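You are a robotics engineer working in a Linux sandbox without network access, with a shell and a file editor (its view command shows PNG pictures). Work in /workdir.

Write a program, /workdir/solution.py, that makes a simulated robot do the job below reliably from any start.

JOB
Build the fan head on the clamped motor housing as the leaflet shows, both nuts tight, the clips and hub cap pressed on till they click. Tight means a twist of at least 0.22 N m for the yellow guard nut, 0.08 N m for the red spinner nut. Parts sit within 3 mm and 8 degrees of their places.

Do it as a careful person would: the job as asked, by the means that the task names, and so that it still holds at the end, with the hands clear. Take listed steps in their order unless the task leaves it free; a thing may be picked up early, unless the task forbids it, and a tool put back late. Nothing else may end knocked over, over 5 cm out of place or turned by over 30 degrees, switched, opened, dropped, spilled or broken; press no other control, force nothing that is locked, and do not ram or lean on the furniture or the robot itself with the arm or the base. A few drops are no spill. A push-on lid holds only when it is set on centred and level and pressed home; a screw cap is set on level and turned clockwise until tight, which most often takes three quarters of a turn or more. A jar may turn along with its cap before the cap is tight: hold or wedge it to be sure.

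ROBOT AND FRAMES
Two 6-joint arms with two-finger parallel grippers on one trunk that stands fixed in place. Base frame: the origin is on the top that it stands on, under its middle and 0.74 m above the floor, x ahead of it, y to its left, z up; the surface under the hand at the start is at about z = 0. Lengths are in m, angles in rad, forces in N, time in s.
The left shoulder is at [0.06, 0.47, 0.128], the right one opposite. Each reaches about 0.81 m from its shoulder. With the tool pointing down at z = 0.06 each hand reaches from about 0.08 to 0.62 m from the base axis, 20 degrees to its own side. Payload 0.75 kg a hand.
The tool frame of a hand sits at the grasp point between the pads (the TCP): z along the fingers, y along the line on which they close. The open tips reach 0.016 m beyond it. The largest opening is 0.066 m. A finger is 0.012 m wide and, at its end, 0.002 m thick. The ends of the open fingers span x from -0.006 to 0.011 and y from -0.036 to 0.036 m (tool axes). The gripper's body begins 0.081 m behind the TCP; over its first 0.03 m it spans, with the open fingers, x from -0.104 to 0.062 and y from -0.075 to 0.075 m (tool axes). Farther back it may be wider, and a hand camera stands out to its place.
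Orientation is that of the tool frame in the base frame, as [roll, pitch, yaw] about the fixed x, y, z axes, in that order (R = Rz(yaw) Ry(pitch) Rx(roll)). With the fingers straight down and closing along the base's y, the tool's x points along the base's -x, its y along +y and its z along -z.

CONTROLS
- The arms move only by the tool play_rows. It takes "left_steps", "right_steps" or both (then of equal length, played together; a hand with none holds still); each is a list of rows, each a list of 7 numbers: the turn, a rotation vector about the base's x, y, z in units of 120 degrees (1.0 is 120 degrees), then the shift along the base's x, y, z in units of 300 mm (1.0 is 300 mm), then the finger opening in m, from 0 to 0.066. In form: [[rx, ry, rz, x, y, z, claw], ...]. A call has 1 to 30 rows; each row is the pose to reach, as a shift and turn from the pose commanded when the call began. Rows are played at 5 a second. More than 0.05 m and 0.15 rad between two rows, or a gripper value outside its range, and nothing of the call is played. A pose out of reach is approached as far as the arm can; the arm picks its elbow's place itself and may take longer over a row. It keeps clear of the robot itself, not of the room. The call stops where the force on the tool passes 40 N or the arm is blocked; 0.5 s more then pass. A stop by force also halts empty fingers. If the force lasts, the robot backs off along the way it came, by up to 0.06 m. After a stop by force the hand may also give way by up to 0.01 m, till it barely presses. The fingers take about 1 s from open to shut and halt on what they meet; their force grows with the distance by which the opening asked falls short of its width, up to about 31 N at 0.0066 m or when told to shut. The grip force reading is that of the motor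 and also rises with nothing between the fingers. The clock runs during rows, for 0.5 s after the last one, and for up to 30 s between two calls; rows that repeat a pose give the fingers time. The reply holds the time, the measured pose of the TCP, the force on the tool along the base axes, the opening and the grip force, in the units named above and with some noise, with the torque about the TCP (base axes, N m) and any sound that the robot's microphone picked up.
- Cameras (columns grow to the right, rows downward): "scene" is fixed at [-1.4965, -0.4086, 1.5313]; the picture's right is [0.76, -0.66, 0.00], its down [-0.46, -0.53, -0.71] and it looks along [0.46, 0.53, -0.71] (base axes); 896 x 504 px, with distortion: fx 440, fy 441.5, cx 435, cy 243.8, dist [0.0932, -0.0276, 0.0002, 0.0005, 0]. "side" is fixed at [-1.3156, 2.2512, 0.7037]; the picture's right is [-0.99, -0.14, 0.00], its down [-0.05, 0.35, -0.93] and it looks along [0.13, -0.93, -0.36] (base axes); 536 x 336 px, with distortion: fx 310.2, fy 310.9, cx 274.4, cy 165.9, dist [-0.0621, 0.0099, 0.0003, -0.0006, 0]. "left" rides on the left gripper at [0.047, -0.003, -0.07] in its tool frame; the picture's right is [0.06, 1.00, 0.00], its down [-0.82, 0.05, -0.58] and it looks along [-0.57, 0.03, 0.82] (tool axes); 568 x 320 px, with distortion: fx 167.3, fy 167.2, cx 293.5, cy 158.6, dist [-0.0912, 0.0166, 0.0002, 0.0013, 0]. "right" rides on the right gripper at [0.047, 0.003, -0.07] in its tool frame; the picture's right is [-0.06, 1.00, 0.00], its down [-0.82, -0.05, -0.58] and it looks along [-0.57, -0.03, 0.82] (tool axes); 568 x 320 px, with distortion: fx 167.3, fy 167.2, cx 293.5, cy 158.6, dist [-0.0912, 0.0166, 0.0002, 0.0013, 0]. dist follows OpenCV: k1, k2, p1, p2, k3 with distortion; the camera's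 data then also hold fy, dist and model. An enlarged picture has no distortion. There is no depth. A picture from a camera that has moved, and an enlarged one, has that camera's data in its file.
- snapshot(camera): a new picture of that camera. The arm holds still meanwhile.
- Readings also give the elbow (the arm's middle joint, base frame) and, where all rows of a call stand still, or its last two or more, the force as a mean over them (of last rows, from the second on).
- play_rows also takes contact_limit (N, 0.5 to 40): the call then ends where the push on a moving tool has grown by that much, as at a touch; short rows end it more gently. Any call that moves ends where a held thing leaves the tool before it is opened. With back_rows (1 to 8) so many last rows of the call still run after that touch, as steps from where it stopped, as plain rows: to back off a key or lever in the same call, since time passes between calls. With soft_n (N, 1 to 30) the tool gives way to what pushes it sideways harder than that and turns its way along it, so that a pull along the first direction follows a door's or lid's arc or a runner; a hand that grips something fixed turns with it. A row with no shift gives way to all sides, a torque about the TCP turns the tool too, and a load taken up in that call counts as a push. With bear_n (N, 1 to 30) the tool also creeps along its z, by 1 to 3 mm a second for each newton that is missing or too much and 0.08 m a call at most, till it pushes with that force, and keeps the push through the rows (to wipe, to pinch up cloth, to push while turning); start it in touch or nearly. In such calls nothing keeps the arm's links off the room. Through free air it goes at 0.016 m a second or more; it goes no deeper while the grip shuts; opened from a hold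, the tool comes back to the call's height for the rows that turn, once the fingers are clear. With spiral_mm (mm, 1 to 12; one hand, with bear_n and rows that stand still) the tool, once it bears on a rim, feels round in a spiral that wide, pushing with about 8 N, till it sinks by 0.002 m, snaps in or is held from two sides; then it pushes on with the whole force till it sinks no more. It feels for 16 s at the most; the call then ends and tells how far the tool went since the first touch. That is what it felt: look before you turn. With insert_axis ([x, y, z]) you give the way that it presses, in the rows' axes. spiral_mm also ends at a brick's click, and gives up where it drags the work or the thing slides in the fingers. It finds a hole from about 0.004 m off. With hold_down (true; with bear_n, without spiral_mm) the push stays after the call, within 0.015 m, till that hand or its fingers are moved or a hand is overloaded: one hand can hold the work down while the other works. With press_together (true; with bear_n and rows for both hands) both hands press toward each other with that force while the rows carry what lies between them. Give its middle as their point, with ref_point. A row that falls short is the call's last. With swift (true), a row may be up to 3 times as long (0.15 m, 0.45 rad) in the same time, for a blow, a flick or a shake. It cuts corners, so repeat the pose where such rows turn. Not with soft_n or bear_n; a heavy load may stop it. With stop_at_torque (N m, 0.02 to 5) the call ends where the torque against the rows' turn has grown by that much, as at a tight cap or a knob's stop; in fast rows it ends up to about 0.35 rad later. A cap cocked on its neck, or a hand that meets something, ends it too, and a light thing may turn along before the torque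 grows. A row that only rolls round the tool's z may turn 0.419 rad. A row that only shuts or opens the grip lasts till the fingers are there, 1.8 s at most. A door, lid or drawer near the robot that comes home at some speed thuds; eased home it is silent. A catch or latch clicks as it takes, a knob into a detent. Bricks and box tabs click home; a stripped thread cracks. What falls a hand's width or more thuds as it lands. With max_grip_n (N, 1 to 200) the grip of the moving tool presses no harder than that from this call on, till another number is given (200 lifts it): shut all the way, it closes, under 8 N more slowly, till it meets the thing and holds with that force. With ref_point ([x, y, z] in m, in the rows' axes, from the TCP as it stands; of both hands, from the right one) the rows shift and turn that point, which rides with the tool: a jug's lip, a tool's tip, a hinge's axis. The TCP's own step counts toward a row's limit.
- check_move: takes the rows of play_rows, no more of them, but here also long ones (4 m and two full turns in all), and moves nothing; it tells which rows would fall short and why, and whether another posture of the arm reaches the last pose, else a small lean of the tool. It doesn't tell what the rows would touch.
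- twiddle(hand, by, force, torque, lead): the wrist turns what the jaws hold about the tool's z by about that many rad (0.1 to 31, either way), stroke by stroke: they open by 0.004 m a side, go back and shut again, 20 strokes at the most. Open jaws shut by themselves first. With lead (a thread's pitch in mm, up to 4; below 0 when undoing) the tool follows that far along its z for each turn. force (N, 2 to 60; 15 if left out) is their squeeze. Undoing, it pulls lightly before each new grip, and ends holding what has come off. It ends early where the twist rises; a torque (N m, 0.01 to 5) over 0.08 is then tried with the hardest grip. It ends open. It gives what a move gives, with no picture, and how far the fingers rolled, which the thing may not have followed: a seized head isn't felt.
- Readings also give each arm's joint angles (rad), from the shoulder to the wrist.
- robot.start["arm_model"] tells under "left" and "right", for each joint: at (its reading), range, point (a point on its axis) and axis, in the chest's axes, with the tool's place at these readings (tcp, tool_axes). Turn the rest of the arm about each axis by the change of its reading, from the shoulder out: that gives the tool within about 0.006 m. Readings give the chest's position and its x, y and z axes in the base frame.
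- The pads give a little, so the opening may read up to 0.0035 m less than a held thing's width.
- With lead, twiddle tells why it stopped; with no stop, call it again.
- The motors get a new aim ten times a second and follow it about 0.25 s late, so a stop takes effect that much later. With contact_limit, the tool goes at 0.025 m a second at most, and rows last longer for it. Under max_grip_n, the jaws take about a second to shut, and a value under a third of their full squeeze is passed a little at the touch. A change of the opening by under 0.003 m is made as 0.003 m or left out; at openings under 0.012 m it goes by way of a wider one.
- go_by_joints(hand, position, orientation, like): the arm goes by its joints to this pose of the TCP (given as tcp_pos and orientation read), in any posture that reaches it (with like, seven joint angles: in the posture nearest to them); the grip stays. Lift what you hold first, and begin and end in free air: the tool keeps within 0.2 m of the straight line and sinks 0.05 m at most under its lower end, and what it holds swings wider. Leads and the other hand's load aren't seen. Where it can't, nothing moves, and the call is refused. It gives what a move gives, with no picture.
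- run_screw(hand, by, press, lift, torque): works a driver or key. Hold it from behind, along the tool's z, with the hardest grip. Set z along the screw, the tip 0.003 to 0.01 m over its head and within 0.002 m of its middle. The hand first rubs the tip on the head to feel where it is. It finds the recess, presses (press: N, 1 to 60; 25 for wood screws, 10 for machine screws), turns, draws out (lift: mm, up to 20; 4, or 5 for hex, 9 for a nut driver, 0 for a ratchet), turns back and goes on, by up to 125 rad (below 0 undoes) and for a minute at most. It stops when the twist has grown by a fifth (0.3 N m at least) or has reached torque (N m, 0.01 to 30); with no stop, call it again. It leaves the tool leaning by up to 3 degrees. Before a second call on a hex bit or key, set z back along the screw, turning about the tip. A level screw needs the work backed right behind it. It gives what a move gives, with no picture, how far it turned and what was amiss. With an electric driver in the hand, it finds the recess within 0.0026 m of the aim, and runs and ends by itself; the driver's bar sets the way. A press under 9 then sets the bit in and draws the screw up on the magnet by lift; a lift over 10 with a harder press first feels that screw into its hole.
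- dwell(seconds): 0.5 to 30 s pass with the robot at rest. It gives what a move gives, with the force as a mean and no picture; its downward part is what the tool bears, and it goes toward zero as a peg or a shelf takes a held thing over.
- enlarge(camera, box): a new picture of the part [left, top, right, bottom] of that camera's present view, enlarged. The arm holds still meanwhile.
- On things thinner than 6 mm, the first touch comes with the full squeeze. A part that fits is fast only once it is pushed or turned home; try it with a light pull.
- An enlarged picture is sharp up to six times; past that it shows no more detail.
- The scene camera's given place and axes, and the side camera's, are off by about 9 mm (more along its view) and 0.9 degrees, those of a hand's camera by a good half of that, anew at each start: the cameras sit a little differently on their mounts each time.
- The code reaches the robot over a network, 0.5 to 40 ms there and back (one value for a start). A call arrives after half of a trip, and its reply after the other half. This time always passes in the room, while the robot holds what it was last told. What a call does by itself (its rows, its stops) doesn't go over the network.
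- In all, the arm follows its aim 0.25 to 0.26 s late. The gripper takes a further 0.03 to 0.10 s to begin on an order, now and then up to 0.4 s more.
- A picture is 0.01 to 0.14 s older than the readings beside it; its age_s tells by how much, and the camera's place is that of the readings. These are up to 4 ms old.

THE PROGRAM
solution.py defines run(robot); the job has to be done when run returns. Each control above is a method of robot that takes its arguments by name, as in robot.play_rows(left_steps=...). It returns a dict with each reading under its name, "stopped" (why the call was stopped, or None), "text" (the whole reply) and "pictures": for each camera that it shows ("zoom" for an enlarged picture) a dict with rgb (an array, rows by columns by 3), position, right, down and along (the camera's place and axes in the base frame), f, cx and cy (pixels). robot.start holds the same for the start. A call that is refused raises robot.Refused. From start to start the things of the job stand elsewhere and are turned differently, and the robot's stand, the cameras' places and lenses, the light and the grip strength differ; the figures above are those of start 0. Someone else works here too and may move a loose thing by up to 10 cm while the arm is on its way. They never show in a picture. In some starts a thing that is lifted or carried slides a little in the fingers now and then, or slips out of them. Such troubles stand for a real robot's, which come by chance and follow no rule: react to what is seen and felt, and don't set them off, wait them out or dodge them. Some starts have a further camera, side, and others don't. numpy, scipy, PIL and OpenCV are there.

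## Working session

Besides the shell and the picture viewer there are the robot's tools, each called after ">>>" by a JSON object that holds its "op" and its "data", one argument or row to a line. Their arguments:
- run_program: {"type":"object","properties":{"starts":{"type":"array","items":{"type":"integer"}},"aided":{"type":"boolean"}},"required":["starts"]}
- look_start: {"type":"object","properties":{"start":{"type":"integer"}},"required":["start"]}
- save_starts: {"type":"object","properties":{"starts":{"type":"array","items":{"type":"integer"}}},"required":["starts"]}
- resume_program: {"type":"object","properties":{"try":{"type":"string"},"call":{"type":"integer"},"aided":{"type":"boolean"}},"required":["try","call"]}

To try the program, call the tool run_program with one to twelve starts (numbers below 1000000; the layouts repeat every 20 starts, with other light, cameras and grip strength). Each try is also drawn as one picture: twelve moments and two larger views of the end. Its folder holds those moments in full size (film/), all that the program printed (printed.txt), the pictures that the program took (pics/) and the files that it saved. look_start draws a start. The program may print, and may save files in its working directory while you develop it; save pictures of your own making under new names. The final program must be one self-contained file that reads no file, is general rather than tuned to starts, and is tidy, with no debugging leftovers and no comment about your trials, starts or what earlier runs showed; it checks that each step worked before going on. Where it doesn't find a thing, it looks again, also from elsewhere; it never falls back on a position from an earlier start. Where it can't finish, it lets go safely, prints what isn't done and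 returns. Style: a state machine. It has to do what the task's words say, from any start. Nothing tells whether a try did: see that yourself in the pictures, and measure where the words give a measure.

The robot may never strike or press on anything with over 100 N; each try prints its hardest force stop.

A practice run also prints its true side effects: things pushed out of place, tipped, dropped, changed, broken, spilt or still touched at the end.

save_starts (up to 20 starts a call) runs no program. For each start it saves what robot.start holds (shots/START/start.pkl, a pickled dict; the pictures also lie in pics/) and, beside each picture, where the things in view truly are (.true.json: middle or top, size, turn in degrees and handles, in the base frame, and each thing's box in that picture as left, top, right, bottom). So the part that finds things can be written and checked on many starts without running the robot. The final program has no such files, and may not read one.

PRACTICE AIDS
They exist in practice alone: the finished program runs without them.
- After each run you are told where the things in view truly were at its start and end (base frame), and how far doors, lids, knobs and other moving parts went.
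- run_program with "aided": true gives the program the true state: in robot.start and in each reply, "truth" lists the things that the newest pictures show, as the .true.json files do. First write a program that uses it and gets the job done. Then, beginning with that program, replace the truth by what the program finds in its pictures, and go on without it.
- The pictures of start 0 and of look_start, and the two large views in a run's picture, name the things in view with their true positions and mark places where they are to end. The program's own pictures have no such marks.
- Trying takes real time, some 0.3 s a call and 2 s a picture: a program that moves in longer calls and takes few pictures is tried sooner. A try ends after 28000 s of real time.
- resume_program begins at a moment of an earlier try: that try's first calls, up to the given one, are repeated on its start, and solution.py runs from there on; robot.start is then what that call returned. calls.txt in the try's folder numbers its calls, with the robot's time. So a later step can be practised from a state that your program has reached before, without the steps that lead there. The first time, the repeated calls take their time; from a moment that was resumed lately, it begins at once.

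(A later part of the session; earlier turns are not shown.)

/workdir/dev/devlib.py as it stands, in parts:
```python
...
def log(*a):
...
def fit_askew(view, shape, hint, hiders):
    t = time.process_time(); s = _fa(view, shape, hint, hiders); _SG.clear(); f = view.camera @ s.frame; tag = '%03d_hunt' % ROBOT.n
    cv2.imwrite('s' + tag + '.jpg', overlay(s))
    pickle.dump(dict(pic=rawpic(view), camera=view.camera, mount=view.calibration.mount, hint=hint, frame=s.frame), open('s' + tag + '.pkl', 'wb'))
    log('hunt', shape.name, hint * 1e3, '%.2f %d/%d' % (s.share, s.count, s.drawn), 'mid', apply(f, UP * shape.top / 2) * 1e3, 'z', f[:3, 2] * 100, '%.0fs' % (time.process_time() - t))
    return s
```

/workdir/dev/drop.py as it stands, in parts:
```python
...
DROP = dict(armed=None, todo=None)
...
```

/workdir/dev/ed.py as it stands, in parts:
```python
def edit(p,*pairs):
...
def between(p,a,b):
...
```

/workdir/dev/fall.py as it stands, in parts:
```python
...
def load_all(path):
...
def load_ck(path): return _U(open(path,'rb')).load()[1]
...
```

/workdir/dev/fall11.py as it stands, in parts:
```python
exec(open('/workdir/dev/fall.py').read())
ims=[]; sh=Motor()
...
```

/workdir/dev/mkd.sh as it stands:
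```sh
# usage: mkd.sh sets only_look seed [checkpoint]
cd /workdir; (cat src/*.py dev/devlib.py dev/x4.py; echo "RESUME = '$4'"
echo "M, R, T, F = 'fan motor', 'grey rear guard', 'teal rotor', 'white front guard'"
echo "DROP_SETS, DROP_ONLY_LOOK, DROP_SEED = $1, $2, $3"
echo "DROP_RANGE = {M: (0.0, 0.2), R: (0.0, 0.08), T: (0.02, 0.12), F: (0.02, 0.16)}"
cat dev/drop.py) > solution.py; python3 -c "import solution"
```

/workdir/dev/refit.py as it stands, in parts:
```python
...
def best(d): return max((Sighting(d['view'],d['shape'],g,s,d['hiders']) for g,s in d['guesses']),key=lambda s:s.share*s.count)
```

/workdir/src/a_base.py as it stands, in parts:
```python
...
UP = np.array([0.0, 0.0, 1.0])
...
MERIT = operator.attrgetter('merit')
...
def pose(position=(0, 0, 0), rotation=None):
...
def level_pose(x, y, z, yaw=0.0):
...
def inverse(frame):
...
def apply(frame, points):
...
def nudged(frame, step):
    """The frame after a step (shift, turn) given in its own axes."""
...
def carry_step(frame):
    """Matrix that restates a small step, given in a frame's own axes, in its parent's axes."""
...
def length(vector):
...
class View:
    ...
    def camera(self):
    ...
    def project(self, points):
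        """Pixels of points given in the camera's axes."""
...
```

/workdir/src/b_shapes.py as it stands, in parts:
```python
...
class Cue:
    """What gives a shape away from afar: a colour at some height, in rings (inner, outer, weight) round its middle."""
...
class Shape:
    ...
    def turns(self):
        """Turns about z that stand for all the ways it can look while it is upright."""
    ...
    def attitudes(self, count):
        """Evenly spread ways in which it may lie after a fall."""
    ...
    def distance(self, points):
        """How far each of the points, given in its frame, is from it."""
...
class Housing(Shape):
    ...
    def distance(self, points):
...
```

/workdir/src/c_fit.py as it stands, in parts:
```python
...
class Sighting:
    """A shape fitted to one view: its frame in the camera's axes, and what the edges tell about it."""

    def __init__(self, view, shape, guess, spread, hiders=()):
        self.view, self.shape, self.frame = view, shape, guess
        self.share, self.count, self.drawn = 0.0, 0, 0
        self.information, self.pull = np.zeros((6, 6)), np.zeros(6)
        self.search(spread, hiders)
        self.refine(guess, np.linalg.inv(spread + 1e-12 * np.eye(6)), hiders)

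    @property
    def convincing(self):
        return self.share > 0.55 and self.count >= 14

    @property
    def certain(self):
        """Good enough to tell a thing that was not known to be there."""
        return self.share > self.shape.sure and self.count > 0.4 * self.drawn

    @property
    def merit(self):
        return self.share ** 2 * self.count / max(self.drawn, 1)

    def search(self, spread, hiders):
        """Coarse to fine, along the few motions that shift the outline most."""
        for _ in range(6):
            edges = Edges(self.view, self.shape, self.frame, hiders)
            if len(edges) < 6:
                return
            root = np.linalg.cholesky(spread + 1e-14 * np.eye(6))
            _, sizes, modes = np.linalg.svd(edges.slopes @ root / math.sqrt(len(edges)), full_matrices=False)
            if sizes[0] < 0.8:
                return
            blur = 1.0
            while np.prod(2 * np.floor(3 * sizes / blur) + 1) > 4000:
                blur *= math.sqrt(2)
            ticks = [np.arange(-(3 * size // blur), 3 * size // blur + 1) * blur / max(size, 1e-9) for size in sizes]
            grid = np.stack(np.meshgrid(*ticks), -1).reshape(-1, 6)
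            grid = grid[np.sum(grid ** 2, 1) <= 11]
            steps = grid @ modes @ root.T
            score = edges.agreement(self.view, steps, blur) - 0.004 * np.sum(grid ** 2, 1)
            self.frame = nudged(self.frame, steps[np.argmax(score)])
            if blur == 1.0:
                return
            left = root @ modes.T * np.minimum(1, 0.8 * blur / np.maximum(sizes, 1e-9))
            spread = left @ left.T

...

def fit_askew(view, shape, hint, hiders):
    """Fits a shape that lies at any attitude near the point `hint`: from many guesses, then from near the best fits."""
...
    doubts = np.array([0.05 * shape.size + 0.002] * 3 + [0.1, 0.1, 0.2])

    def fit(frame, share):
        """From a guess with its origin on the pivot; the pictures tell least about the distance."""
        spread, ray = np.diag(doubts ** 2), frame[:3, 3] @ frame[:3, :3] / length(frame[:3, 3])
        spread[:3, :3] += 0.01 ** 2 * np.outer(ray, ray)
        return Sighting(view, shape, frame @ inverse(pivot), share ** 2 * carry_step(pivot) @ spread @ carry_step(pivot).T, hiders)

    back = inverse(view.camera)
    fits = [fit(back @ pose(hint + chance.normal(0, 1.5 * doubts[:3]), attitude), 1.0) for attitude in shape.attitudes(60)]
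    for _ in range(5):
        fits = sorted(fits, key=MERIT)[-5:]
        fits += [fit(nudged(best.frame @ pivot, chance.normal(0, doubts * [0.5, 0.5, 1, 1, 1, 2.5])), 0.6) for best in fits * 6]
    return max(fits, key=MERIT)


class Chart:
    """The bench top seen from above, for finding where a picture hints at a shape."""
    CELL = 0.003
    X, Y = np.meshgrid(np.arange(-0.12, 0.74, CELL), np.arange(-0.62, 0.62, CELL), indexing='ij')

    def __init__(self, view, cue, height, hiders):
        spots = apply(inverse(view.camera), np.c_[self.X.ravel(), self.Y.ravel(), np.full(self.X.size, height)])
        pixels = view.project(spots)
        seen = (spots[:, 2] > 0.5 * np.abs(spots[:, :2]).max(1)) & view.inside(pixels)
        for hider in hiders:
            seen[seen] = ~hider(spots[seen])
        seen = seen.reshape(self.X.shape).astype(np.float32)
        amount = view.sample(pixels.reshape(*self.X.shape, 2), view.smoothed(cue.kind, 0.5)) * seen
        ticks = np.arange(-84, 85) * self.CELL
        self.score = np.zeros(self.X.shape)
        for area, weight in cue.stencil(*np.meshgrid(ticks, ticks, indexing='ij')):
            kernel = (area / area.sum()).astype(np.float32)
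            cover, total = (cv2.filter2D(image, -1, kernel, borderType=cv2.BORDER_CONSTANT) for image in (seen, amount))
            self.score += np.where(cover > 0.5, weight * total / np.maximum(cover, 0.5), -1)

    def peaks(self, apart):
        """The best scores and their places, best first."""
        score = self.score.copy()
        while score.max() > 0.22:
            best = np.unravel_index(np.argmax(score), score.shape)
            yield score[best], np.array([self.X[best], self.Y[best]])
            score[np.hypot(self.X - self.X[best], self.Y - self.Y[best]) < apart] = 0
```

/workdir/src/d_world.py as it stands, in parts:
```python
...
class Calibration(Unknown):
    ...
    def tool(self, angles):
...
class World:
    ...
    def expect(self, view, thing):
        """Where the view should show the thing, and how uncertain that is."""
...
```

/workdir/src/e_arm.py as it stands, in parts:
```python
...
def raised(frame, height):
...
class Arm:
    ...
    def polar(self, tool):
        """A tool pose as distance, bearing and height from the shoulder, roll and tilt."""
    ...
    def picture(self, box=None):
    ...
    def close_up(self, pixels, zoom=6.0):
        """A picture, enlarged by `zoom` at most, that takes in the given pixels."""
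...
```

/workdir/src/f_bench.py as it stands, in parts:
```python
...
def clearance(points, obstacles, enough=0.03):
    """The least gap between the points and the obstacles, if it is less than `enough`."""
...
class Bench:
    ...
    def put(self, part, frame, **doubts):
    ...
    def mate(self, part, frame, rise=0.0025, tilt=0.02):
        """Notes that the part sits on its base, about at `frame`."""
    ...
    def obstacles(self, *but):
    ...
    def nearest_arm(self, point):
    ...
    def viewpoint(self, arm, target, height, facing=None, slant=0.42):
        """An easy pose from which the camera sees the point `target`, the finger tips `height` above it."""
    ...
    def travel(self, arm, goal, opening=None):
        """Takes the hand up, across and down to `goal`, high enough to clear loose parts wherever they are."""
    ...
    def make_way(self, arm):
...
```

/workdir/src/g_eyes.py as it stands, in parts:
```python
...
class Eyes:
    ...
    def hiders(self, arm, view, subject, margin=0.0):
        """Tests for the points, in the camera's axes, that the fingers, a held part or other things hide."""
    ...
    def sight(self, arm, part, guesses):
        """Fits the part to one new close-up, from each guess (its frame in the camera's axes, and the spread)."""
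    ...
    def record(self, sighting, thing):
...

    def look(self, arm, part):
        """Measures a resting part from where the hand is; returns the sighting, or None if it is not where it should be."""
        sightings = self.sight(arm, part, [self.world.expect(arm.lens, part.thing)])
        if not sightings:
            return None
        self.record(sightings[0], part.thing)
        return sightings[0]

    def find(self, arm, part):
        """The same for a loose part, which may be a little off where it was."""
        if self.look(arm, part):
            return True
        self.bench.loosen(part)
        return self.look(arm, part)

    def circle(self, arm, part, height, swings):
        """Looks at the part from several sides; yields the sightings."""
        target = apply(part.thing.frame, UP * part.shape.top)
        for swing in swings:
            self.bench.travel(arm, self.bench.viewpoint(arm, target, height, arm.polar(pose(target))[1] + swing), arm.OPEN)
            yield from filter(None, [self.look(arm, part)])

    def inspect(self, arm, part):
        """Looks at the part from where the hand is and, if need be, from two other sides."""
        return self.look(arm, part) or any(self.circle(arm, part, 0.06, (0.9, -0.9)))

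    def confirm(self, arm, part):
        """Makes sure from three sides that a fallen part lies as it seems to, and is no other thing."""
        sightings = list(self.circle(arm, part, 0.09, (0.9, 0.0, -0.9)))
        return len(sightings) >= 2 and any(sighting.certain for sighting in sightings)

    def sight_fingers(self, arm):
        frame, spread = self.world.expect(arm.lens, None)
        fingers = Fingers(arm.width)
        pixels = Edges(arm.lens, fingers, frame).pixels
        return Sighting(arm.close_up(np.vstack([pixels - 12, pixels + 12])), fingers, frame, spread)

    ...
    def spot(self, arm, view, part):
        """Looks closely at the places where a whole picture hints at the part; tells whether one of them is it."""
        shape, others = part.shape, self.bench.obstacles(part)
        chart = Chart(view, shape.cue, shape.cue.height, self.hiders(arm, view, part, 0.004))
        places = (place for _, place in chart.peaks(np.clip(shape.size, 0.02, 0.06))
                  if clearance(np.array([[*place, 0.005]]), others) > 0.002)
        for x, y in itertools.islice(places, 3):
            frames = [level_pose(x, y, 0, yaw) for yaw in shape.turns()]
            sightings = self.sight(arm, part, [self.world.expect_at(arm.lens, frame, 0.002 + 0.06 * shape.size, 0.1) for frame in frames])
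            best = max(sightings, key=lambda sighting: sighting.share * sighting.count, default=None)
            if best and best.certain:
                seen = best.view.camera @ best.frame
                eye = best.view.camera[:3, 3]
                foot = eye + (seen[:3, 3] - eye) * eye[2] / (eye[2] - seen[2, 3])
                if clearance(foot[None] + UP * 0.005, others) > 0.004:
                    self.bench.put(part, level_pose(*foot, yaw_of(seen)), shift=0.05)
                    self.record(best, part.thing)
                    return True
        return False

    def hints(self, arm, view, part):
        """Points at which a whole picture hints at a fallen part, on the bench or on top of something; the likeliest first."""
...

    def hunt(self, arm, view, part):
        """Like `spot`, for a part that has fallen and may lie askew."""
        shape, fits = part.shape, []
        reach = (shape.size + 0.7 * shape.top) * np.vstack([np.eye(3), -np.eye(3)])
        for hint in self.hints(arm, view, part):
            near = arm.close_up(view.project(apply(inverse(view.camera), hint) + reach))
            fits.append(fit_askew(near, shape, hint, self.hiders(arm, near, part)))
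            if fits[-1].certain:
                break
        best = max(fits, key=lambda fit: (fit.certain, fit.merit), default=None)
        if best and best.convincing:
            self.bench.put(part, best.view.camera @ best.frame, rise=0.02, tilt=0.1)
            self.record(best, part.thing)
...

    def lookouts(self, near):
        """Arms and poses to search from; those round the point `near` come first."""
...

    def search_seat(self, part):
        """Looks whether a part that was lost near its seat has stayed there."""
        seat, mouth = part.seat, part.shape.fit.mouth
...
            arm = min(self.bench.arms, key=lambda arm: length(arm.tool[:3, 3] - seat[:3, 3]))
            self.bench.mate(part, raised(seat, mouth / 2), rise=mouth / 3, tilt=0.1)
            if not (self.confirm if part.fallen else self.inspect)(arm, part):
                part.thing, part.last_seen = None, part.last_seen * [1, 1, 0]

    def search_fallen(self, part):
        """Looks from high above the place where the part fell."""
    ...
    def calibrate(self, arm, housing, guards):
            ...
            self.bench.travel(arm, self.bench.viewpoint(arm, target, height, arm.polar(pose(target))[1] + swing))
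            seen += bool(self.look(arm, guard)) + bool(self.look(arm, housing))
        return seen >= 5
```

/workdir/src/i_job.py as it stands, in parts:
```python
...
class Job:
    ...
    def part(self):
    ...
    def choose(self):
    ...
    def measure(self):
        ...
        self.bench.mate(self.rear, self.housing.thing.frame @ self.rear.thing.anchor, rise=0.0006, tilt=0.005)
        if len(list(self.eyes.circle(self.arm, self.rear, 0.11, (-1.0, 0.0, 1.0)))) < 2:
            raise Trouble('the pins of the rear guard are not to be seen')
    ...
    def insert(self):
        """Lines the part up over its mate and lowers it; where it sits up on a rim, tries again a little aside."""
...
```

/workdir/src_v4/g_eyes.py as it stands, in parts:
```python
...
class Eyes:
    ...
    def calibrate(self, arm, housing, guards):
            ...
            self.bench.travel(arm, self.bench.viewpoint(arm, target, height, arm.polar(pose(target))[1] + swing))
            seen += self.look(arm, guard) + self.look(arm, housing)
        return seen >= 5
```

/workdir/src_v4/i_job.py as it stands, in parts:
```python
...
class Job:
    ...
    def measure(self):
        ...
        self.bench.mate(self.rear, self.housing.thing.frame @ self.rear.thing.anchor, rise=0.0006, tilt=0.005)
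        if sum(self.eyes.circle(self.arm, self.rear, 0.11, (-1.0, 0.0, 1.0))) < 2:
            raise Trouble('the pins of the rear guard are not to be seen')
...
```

View /tmp/g.jpg

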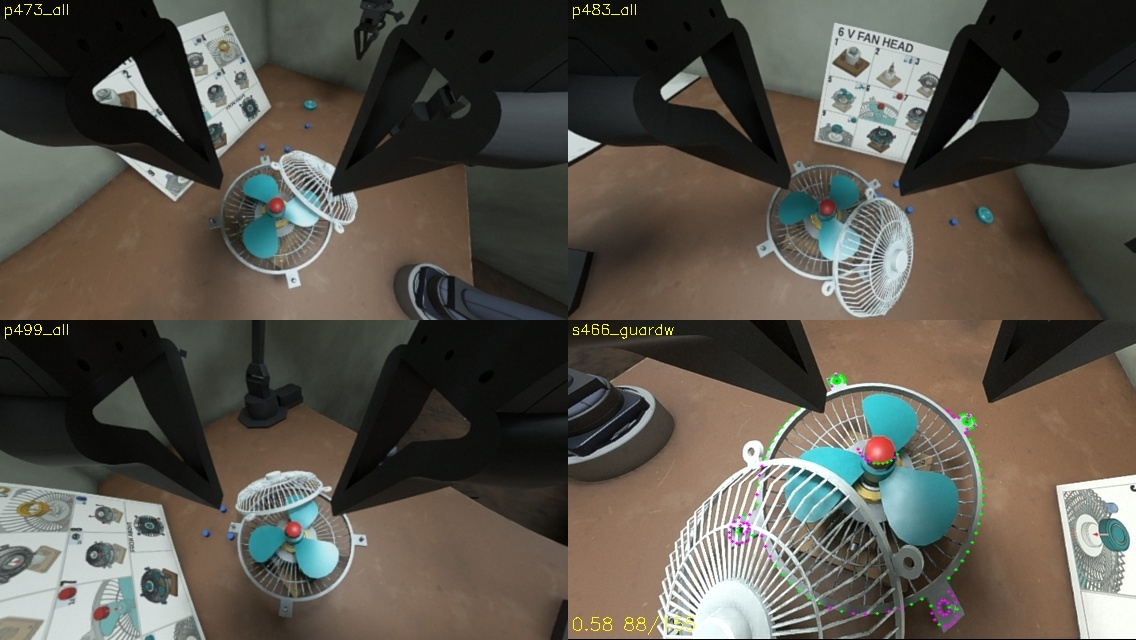

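```bash
cd /workdir; cat > /tmp/e.py <<'E'
import sys; sys.path.insert(0,'/workdir/dev')
from ed import *
edit('c_fit.py',(between('c_fit.py','def fit_askew','class Chart'),'''def fit_askew(view, shape, hint, guesses, hiders):
    """Fits a shape that may lie at any attitude, its cue near the point `hint`: from many guesses, then from near the best fits."""
    chance, pivot = np.random.default_rng(0), pose(UP * shape.cue.height)
    doubts = np.array([0.05 * shape.size + 0.002] * 3 + [0.1, 0.1, 0.2])

    def fit(frame, scale):
        """From a frame with its origin on the cue; a picture tells least about the distance."""
        spread, ray = np.diag(doubts ** 2), frame[:3, 3] @ frame[:3, :3] / length(frame[:3, 3])
        spread[:3, :3] += 0.01 ** 2 * np.outer(ray, ray)
        return Sighting(view, shape, frame @ inverse(pivot), scale ** 2 * carry_step(pivot) @ spread @ carry_step(pivot).T, hiders)

    back = inverse(view.camera)
    fits = [fit(back @ guess @ pivot, 0.6) for guess in guesses]
    fits += [fit(back @ pose(hint + chance.normal(0, 1.5 * doubts[:3]), attitude), 1.0) for attitude in shape.attitudes(60)]
    for _ in range(6):
        fits = sorted(fits, key=MERIT)[-5:]
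        fits += [fit(nudged(best.frame @ pivot, chance.normal(0, doubts * [0.5, 0.5, 1, 1, 1, 2.5])), 0.6) for best in fits * 6]
    return max(fits, key=MERIT)


'''),
("""    @property
    def merit(self):""","""    @property
    def in_base(self):
        return self.view.camera @ self.frame

    @property
    def merit(self):"""))
edit('g_eyes.py',
(between('g_eyes.py','    def circle(','    def inspect('),'''    def face(self, arm, part, height, swing):
        """Takes the camera to where it sees the part's top, `swing` aside from the handiest direction."""
        frame = part.thing.frame
        x, y = -frame[:2, 2]
        facing = math.atan2(y, x) if math.hypot(x, y) > 0.25 else arm.polar(frame)[1]
        self.bench.travel(arm, self.bench.viewpoint(arm, apply(frame, UP * part.shape.top), height, facing + swing), arm.OPEN)

    def circle(self, arm, part, height, swings):
        """Looks at the part from several sides; yields from each whether it was seen."""
        for swing in swings:
            self.face(arm, part, height, swing)
            yield self.look(arm, part)

'''),
(between('g_eyes.py','    def confirm(','    def sight_fingers('),''),
(between('g_eyes.py','    def look(','    def find('),'''    def look(self, arm, part):
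        """Measures a resting part from where the hand is; tells whether it was seen where it should be."""
        sightings = self.sight(arm, part, [self.world.expect(arm.lens, part.thing)])
        if sightings:
            self.record(sightings[0], part.thing)
        return bool(sightings)

'''),
("seen += bool(self.look(arm, guard)) + bool(self.look(arm, housing))","seen += self.look(arm, guard) + self.look(arm, housing)"),
("                seen = best.view.camera @ best.frame\n                eye = best.view.camera[:3, 3]\n","                seen, eye = best.in_base, best.view.camera[:3, 3]\n"),
(between('g_eyes.py','    def hunt(','    def lookouts('),'''    def sight_askew(self, arm, part, hint, guesses=()):
        reach = (part.shape.size + 0.7 * part.shape.top) * np.vstack([np.eye(3), -np.eye(3)])
        view = arm.close_up(arm.lens.project(apply(inverse(arm.lens.camera), hint) + reach))
        return fit_askew(view, part.shape, hint, guesses, self.hiders(arm, view, part))

    def confirm(self, arm, part, frame):
        """Makes out from three sides how a fallen part lies that seems to be near `frame`; tells whether it is there."""
        shape, fits = part.shape, []
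        self.bench.put(part, frame)
        for swing in (0.0, 0.9, -0.9):
            self.face(arm, part, 0.07 + 0.6 * shape.size, swing)
            frame = part.thing.frame
            fits.append(self.sight_askew(arm, part, apply(frame, UP * shape.cue.height), [frame @ level_pose(0, 0, 0, yaw) for yaw in shape.turns()]))
            fits.sort(key=lambda fit: (fit.certain, fit.merit), reverse=True)
            if not fits[0].convincing:
                break
            self.bench.put(part, fits[0].in_base, rise=0.02, tilt=0.1)
        if fits[0].certain:
            self.record(fits[0], part.thing)
            others = [Sighting(fit.view, shape, *self.world.expect(fit.view, part.thing), self.hiders(arm, fit.view, part)) for fit in fits[1:]]
            agreeing = [sighting for sighting in others if sighting.convincing]
            for sighting in agreeing:
                self.record(sighting, part.thing)
            if agreeing:
                return True
        part.thing = None
        return False

    def search_fallen(self, part):
        """Looks from high above the place where the part fell, and then closely at what is most like it."""
        target = part.last_seen * [1, 1, 0] + UP * 0.08
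        arm = self.bench.nearest_arm(target)
        self.bench.make_way(arm)
        for swing in (0.0, 1.5, -1.5):
            self.bench.travel(arm, self.bench.viewpoint(arm, target, 0.21, arm.polar(pose(target))[1] + swing, slant=0.35), arm.OPEN)
            fits = []
            for hint in self.hints(arm, arm.picture(), part):
                if not any(fit.certain for fit in fits):
                    fits.append(self.sight_askew(arm, part, hint))
            if fits and self.confirm(arm, part, max(fits, key=MERIT).in_base):
                return

'''),
(between('g_eyes.py','    def search_seat(','    def search('),'''    def search_seat(self, part):
        """Looks whether a part that was lost near its seat has stayed there."""
        seat, mouth = part.seat, part.shape.fit.mouth
        if length((part.last_seen - seat[:3, 3])[:2]) < 0.03 and part.last_seen[2] > 0.04:
            arm = min(self.bench.arms, key=lambda arm: length(arm.tool[:3, 3] - seat[:3, 3]))
            self.bench.mate(part, raised(seat, mouth / 2), rise=mouth / 3, tilt=0.1)
            if not (self.confirm(arm, part, part.thing.frame) if part.fallen else self.inspect(arm, part)):
                part.thing, part.last_seen = None, part.last_seen * [1, 1, 0]

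'''),
)
edit('i_job.py',("if len(list(self.eyes.circle(self.arm, self.rear, 0.11, (-1.0, 0.0, 1.0)))) < 2:","if sum(self.eyes.circle(self.arm, self.rear, 0.11, (-1.0, 0.0, 1.0))) < 2:"))
E
python3 /tmp/e.py; grep -n "def " src/g_eyes.py; sed -i 's/^def fit_askew(view, shape, hint, hiders):/def fit_askew(view, shape, hint, guesses, hiders):/; s/_fa(view, shape, hint, hiders)/_fa(view, shape, hint, guesses, hiders)/; s/log(.hunt., shape.name/log("near" if len(guesses) else "hunt", shape.name/' dev/devlib.py; sh dev/mkd.sh "[[M,R,T,F]]" False 1
```

```text
16:    def __init__(self, bench):
20:    def start_afresh(self):
27:    def hiders(self, arm, view, subject, margin=0.0):
37:    def sight(self, arm, part, guesses):
52:    def record(self, sighting, thing):
56:    def look(self, arm, part):
63:    def find(self, arm, part):
70:    def face(self, arm, part, height, swing):
77:    def circle(self, arm, part, height, swings):
83:    def inspect(self, arm, part):
87:    def sight_fingers(self, arm):
93:    def look_at_fingers(self, arm):
107:    def regard(self, arm, *changes):
122:    def spot(self, arm, view, part):
141:    def hints(self, arm, view, part):
153:    def sight_askew(self, arm, part, hint, guesses=()):
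158:    def confirm(self, arm, part, frame):
181:    def search_fallen(self, part):
195:    def lookouts(self, near):
210:    def search_seat(self, part):
219:    def search(self, parts):
243:    def calibrate(self, arm, housing, guards):
```

>>> {"op": "run_program", "data": {
  "starts": [22,28,42,43]
}}

```text
start 22: the program ran to its end; ended at 486 s after 336 calls; force stops 0; side effects: none; picture: runs/051_start22/film.png
truly, at the start (base frame, m): fan motor middle [0.288, 0.03, 0.039], turned -92.0 degrees; grey rear guard middle [0.325, 0.212, 0.022], turned -80.0 degrees; teal rotor middle [0.568, 0.205, 0.01], turned -68.0 degrees; white front guard middle [0.24, -0.183, 0.026], turned -105.0 degrees; yellow guard nut middle [0.383, 0.406, 0.007], turned 177.0 degrees; red spinner nut middle [0.475, 0.024, 0.008], turned 63.0 degrees; teal hub cap middle [0.249, -0.384, 0.007], turned 146.0 degrees; blue guard clip middle [0.27, 0.071, 0.007], turned 153.0 degrees; blue guard clip middle [0.375, -0.337, 0.007], turned -163.0 degrees; blue guard clip middle [0.441, -0.107, 0.007], turned 149.0 degrees; blue guard clip middle [0.37, -0.442, 0.007], turned 129.0 degrees; leaflet middle [0.631, -0.196, 0.133], turned -88.0 degrees
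truly, at the end (base frame, m): fan motor middle [0.178, 0.016, 0.014], turned 144.0 degrees; grey rear guard middle [0.325, 0.212, 0.022], turned -80.0 degrees; teal rotor middle [0.568, 0.205, 0.01], turned -68.0 degrees; white front guard middle [0.24, -0.183, 0.026], turned -105.0 degrees; yellow guard nut middle [0.383, 0.406, 0.007], turned 177.0 degrees; red spinner nut middle [0.475, 0.024, 0.008], turned 63.0 degrees; teal hub cap middle [0.249, -0.384, 0.007], turned 146.0 degrees; blue guard clip middle [0.27, 0.071, 0.007], turned 153.0 degrees; blue guard clip middle [0.375, -0.337, 0.007], turned -163.0 degrees; blue guard clip middle [0.441, -0.107, 0.007], turned 149.0 degrees; blue guard clip middle [0.37, -0.442, 0.007], turned 129.0 degrees; leaflet middle [0.631, -0.196, 0.133], turned -88.0 degrees
carry: the right arm was stopped on its way
choose: not found: fan motor
choose: not found: fan motor
choose: not found: fan motor
Not mounted: fan motor, grey rear guard, yellow guard nut, teal rotor, red spinner nut, white front guard, blue guard clip, blue guard clip, blue guard clip, blue guard clip, teal hub cap

start 28: the program ran to its end; ended at 590 s after 324 calls; force stops 0; side effects: none; picture: runs/051_start28/film.png
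truly, at the start (base frame, m): fan motor middle [0.481, 0.32, 0.039], turned 31.0 degrees; grey rear guard middle [0.191, 0.078, 0.022], turned 159.0 degrees; teal rotor middle [0.554, 0.215, 0.01], turned 92.0 degrees; white front guard middle [0.282, -0.198, 0.026], turned -120.0 degrees; yellow guard nut middle [0.318, 0.33, 0.007], turned -160.0 degrees; red spinner nut middle [0.442, -0.374, 0.008], turned 125.0 degrees; teal hub cap middle [0.302, -0.368, 0.007], turned 86.0 degrees; blue guard clip middle [0.479, -0.415, 0.007], turned 85.0 degrees; blue guard clip middle [0.511, -0.263, 0.007], turned 44.0 degrees; leaflet middle [0.679, -0.174, 0.133], turned -92.0 degrees
truly, at the end (base frame, m): fan motor middle [0.395, 0.197, 0.014], turned -120.0 degrees; grey rear guard middle [0.191, 0.078, 0.022], turned 159.0 degrees; teal rotor middle [0.554, 0.215, 0.01], turned 92.0 degrees; white front guard middle [0.282, -0.198, 0.026], turned -120.0 degrees; yellow guard nut middle [0.318, 0.33, 0.007], turned -160.0 degrees; red spinner nut middle [0.442, -0.374, 0.008], turned 125.0 degrees; teal hub cap middle [0.302, -0.368, 0.007], turned 86.0 degrees; blue guard clip middle [0.479, -0.415, 0.007], turned 85.0 degrees; blue guard clip middle [0.488, 0.016, 0.007], turned -146.0 degrees; blue guard clip middle [0.531, -0.446, 0.007], turned -147.0 degrees
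carry: the left arm was stopped on its way
choose: not found: fan motor
choose: not found: fan motor
choose: not found: fan motor
Not mounted: fan motor, grey rear guard, yellow guard nut, teal rotor, red spinner nut, white front guard, blue guard clip, blue guard clip, blue guard clip, blue guard clip, teal hub cap

start 42: the program ran to its end; ended at 1643 s after 710 calls; force stops 0; side effects: none; picture: runs/051_start42/film.png
truly, at the start (base frame, m): fan motor middle [0.288, 0.03, 0.039], turned -92.0 degrees; grey rear guard middle [0.325, 0.212, 0.022], turned -80.0 degrees; teal rotor middle [0.568, 0.205, 0.01], turned -68.0 degrees; white front guard middle [0.24, -0.183, 0.026], turned -105.0 degrees; yellow guard nut middle [0.383, 0.406, 0.007], turned 177.0 degrees; red spinner nut middle [0.475, 0.024, 0.008], turned 63.0 degrees; teal hub cap middle [0.249, -0.384, 0.007], turned 146.0 degrees; blue guard clip middle [0.27, 0.071, 0.007], turned 153.0 degrees; blue guard clip middle [0.375, -0.337, 0.007], turned -163.0 degrees; blue guard clip middle [0.441, -0.107, 0.007], turned 149.0 degrees; blue guard clip middle [0.37, -0.442, 0.007], turned 129.0 degrees; leaflet middle [0.631, -0.196, 0.133], turned -88.0 degrees
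truly, at the end (base frame, m): fan motor middle [0.36, -0.02, 0.087], turned 86.0 degrees; grey rear guard middle [0.361, -0.021, 0.092], turned -90.0 degrees; teal rotor middle [0.353, -0.023, 0.106], turned -115.0 degrees; white front guard middle [0.361, -0.021, 0.127], turned 0.0 degrees; yellow guard nut middle [0.36, -0.02, 0.081], turned 71.0 degrees; red spinner nut middle [0.36, -0.02, 0.124], turned 10.0 degrees; teal hub cap middle [0.361, -0.021, 0.148], turned 40.0 degrees; blue guard clip middle [0.437, 0.054, 0.112], turned 164.0 degrees; blue guard clip middle [0.285, 0.055, 0.112], turned -43.0 degrees; blue guard clip middle [0.436, -0.097, 0.112], turned 112.0 degrees; leaflet middle [0.631, -0.196, 0.133], turned -88.0 degrees
carry: the right arm was stopped on its way
carry: the left arm was stopped on its way
carry: the left arm was stopped on its way
carry: the right arm was stopped on its way
verify: the blue guard clip is not home
The fan head is built.

start 43: the program ran to its end; ended at 643 s after 340 calls; force stops 0; side effects: none; picture: runs/051_start43/film.png
truly, at the start (base frame, m): fan motor middle [0.353, 0.388, 0.039], turned 150.0 degrees; grey rear guard middle [0.198, 0.183, 0.022], turned -85.0 degrees; teal rotor middle [0.416, 0.208, 0.01], turned -64.0 degrees; white front guard middle [0.213, -0.157, 0.026], turned 158.0 degrees; yellow guard nut middle [0.507, 0.358, 0.007], turned 177.0 degrees; red spinner nut middle [0.489, 0.03, 0.008], turned -97.0 degrees; teal hub cap middle [0.424, -0.381, 0.007], turned 108.0 degrees; blue guard clip middle [0.41, -0.084, 0.007], turned 87.0 degrees; blue guard clip middle [0.392, -0.161, 0.007], turned 151.0 degrees; blue guard clip middle [0.218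, 0.048, 0.007], turned -102.0 degrees; blue guard clip middle [0.456, -0.129, 0.007], turned -9.0 degrees; leaflet middle [0.634, -0.09, 0.133], turned -90.0 degrees
truly, at the end (base frame, m): fan motor middle [0.345, 0.091, 0.054], turned 103.0 degrees; grey rear guard middle [0.198, 0.183, 0.022], turned -85.0 degrees; teal rotor middle [0.416, 0.208, 0.01], turned -64.0 degrees; white front guard middle [0.213, -0.157, 0.026], turned 158.0 degrees; yellow guard nut middle [0.507, 0.358, 0.007], turned 177.0 degrees; red spinner nut middle [0.489, 0.03, 0.008], turned -97.0 degrees; teal hub cap middle [0.424, -0.381, 0.007], turned 108.0 degrees; blue guard clip middle [0.41, -0.084, 0.007], turned 87.0 degrees; blue guard clip middle [0.392, -0.161, 0.007], turned 151.0 degrees; blue guard clip middle [0.218, 0.048, 0.007], turned -102.0 degrees; blue guard clip middle [0.456, -0.129, 0.007], turned -9.0 degrees
carry: the left arm was stopped on its way
choose: not found: fan motor
choose: not found: fan motor
choose: not found: fan motor
Not mounted: fan motor, grey rear guard, yellow guard nut, teal rotor, red spinner nut, white front guard, blue guard clip, blue guard clip, blue guard clip, blue guard clip, teal hub cap
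```

```bash
cd /workdir; for s in 22 28 43; do echo == $s; awk '/DROP/{f=1} f' runs/051_start$s/log.txt | grep -E "DROP|hunt|near|TROUBLE|MOVE|HOME" | cut -c1-110 | head -14; done; python3 dev/grid.py /tmp/g.jpg 3 0.85 $(for s in 22 28 43; do n=$(grep DROP runs/051_start$s/log.txt | head -1 | sed -E 's/^\[([0-9]+).*/\1/'); ls runs/051_start$s/p*_all.jpg | awk -v n=$n '{k=substr($0,length($0)-10,3)+0; if(k>n)print}' | head -3; done)
```

```text
== 22
[89 90] DROP fan motor at 61 mm row 7 15
[89 90] TROUBLE carry the right arm was stopped on its way
[94 97] near fan motor [369.7 -22.3 111.1] 0.65 43/72 mid [368.7 -23.3  89.6] z [-20.2 -15.   96.8] 11s
[96 111] near fan motor [367.5 -24.2  95. ] 0.56 40/72 mid [367.8 -29.8  99.8] z [-13.7 -22.4  96.5] 12s
[98 127] near fan motor [367.5 -24.2  95. ] 0.47 35/74 mid [365.6 -21.8  93.8] z [-28.4  -1.6  95.9] 11s
[177 253] TROUBLE choose not found: fan motor
[256 367] TROUBLE choose not found: fan motor
[335 482] TROUBLE choose not found: fan motor
== 28
[78 92] DROP fan motor at 171 mm row 16 30
[78 92] TROUBLE carry the left arm was stopped on its way
[86 104] hunt fan motor [318. 295.  20.] 0.34 65/190 mid [309.6 295.3  34. ] z [-66.7 -73.5 -12.1] 15s
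[87 104] hunt fan motor [306. 337.  20.] 0.35 53/150 mid [309.7 315.3  40.6] z [-64.1  66.2  38.9] 12s
[88 104] hunt fan motor [345. 325.  20.] 0.34 50/147 mid [329.2 311.7  39.3] z [ 65.2  75.  -11.5] 13s
[90 150] near fan motor [306.2 318.9  42.7] 0.46 92/198 mid [314.  319.8  31.6] z [  1.  -93.9  34.4] 14s
[162 270] TROUBLE choose not found: fan motor
[167 278] hunt fan motor [318. 295.  20.] 0.34 69/200 mid [313.  283.9  43.3] z [-49.5 -73.6 -46.3] 14s
[168 278] hunt fan motor [318. 340.  20.] 0.40 73/198 mid [324.8 327.4  29.6] z [53.4 63.8 55.5] 12s
[170 310] near fan motor [327.7 330.9  32.7] 0.42 61/144 mid [324.5 326.6  24. ] z [-32.4 -94.6  -0.8] 13s
[242 429] TROUBLE choose not found: fan motor
[247 436] hunt fan motor [327. 298.  20.] 0.32 60/198 mid [320.1 299.6  20.8] z [ 30.7 -83.3 -45.9] 14s
[248 436] hunt fan motor [318. 340.  20.] 0.41 48/145 mid [317.3 334.5  11.5] z [-12.8  96.3  23.7] 11s
[250 467] near fan motor [316.6 339.8  12.8] 0.47 58/153 mid [314.  323.2  12. ] z [-48.  -84.3  24.2] 13s
== 43
[76 84] DROP fan motor at 19 mm row 16 23
[76 84] TROUBLE carry the left arm was stopped on its way
[81 91] near fan motor [304.7  30.8 111.2] 0.61 44/72 mid [302.9  34.4  91.6] z [-10.   24.8  96.4] 11s
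[83 105] near fan motor [302.4  35.8  96.9] 0.60 43/72 mid [290.2  39.  122.4] z [-32.7  22.8  91.7] 12s
[85 121] near fan motor [302.4  35.8  96.9] 0.80 33/72 mid [308.1  38.7  81.8] z [ 7.3 28.3 95.6] 10s
[88 133] hunt fan motor [348.  88.  20.] 0.50 59/147 mid [342.2  82.   35.5] z [  6.4  94.7 -31.4] 10s
[90 148] near fan motor [342.6  87.2  33.7] 0.51 69/136 mid [339.5  93.7  43.7] z [ 21.8 -96.5 -14.4] 13s
[93 165] hunt fan motor [354.  97.  20.] 0.58 69/118 mid [348.6  96.1  34.8] z [ 75.8  38.1 -52.9] 12s
[95 184] near fan motor [352.8  98.1  31.9] 0.42 59/139 mid [351.2  94.2  29.3] z [32.1 91.2 25.4] 14s
[169 299] TROUBLE choose not found: fan motor
[172 304] hunt fan motor [348.  88.  20.] 0.50 61/147 mid [341.   82.6  39. ] z [  7.9  93.6 -34.3] 10s
[174 318] near fan motor [341.5  87.7  37.2] 0.53 73/138 mid [339.3  88.6  36.2] z [ 21.4 -97.2  -9.7] 11s
[177 334] hunt fan motor [357. 100.  20.] 0.61 73/119 mid [350.4  96.9  30.7] z [ 76.   37.4 -53.1] 12s
[179 353] near fan motor [354.6  99.   27.8] 0.50 61/134 mid [336.8  93.8  26.7] z [-90.7 -28.5 -31. ] 14s
```

View /tmp/g.jpg

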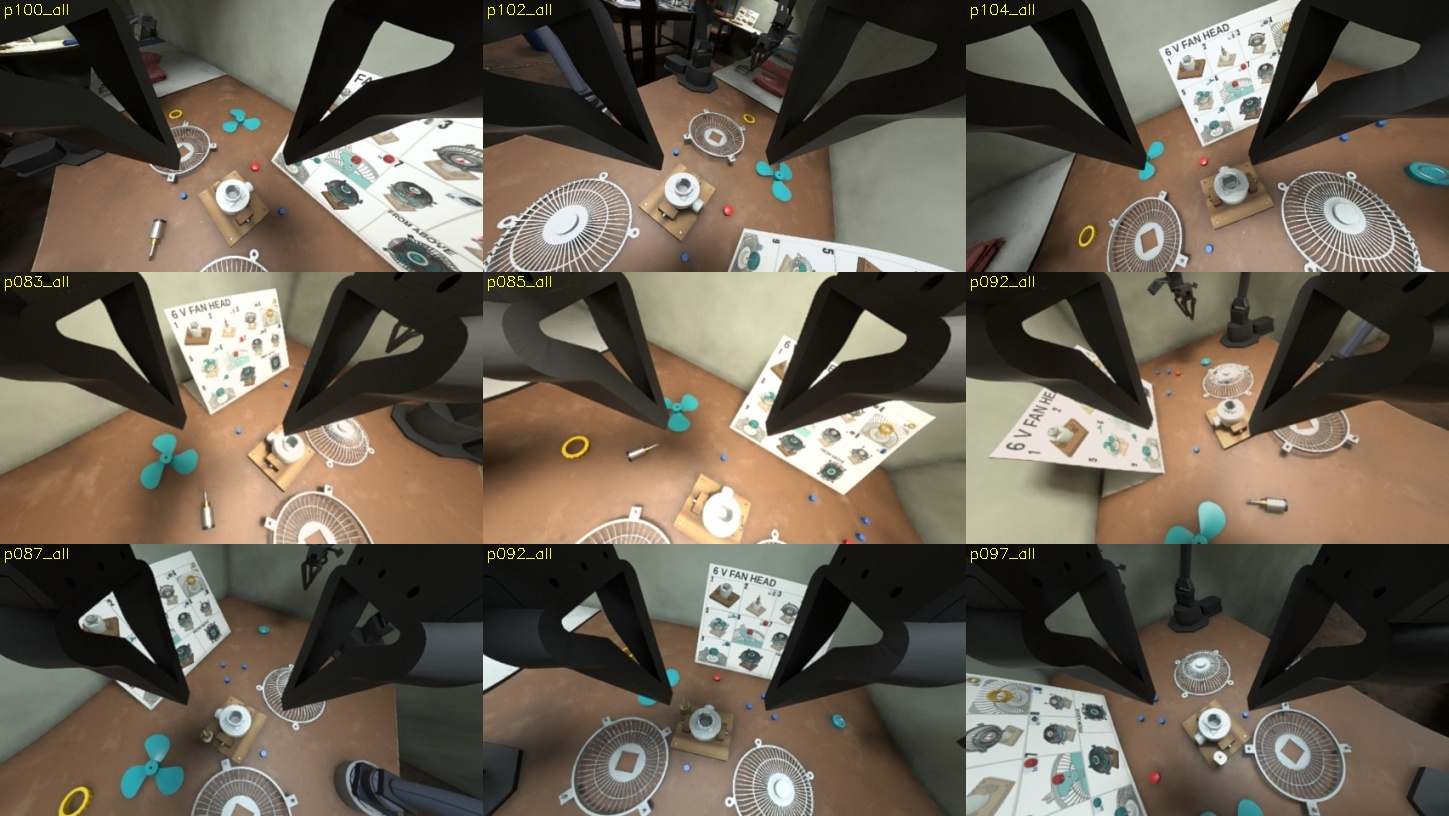

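```bash
cd /workdir; cat > dev/fall12.py <<'E'
exec(open('/workdir/dev/fall.py').read())
import re
_cm=colour_map
def colour_map(rgb,kind):
    if kind=='steel':
        return _cm(rgb,'grey')*np.clip(2-2*_cm(rgb,'teal'),0,1)
    if kind=='odd':
        l=np.log(rgb+15); m=cv2.medianBlur((l*40).astype(np.uint8),31)/40
        d=l-m; return np.clip(np.linalg.norm(d-0.7*d.mean(-1,keepdims=True),axis=-1)/0.3,0,1)
    return _cm(rgb,kind)
C=[('048_start22',(0.246,-0.005)),('048_start28',(0.347,0.156)),('048_start30',(0.513,-0.072)),('050_start22',(0.218,-0.056)),('050_start28',(0.341,0.224)),('050_start42',(0.3068,-0.078)),('050_start43',(0.371,0.151)),('051_start22',(0.178,0.016)),('051_start28',(0.395,0.197))]
for r,tr in C:
    d='/workdir/runs/'+r; n=int(re.search(r'\[(\d+) \d+\] DROP',open(d+'/log.txt').read())[1])
    ck=[p for p in sorted(glob.glob(d+'/ck_*choose.pkl')) if int(p.split('ck_')[1][:3])>=n][0]
    j=load_ck(ck); part=j.parts[0]; part.thing=None
    ps=[p for p in sorted(glob.glob(d+'/p*_all.pkl')) if int(p[-11:-8])>n][:3]; line=r
    for kind in ('steel','pale','odd'):
        cue=Cue(kind,0.019,(0,0.013,1),(0.026,0.036,-1)); line+='  '+kind
        for p in ps:
            v=load_all(p); arm=min(j.bench.arms,key=lambda a:length(a.calibration.mount-v.mount)); arm.held=None; rated=[]; others=j.bench.obstacles(part)
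            for h in (0.015,):
                for score,place in Chart(v,cue,h,j.eyes.hiders(arm,v,part,0.004)).peaks(0.04):
                    away=length(place-part.last_seen[:2]); gap=clearance(np.r_[place,0.01][None],others,1.0)
                    if away<0.3 and gap>0.011: rated.append((score-4*away**2,score,length(place-tr)))
            rated.sort(reverse=True); k=[i for i,x in enumerate(rated) if x[2]<0.036]
            line+=' %s/%d'%('%d(%.1f)'%(k[0],rated[k[0]][1]) if k else '-',len(rated))
    print(line,'away %.2f'%length(part.last_seen[:2]-tr))
E
python3 dev/fall12.py
```

```text
048_start22  steel 0(0.5)/2 2(0.5)/4 0(0.5)/3  pale 1(0.5)/3 2(0.5)/4 0(0.5)/3  odd 0(0.7)/3 1(0.6)/3 0(0.8)/2 away 0.06
048_start28  steel 0(0.7)/4 -/5 0(0.7)/1  pale 0(0.7)/3 -/4 0(0.7)/1  odd 0(0.6)/5 -/5 0(0.6)/4 away 0.21
048_start30  steel 0(0.4)/2 0(0.5)/2 0(0.6)/1  pale 0(0.3)/1 0(0.5)/1 0(0.7)/1  odd 0(0.5)/4 0(0.5)/2 0(0.5)/3 away 0.08
050_start22  steel 0(0.3)/4 0(0.4)/1 0(0.3)/1  pale 1(0.3)/3 0(0.4)/1 0(0.3)/1  odd 0(0.8)/1 0(0.6)/1 0(0.7)/1 away 0.16
050_start28  steel -/2 0(0.8)/1 0(0.5)/1  pale -/1 0(0.7)/1 0(0.5)/1  odd -/2 0(0.7)/1 0(0.7)/4 away 0.16
050_start42  steel -/1 -/1 -/5  pale -/1 -/1 -/2  odd -/0 -/2 -/3 away 0.08
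050_start43  steel 0(0.4)/1 -/2 -/3  pale 0(0.8)/1 0(0.5)/2 -/4  odd 1(0.5)/3 0(0.6)/2 -/6 away 0.14
051_start22  steel 0(0.5)/2 -/0 -/1  pale 0(0.5)/2 -/1 -/2  odd 0(0.7)/2 -/0 -/0 away 0.20
051_start28  steel 0(0.6)/2 0(0.8)/2 0(0.5)/1  pale 0(0.6)/2 0(0.7)/1 0(0.5)/1  odd 0(0.6)/1 0(0.7)/1 0(0.6)/2 away 0.11
```

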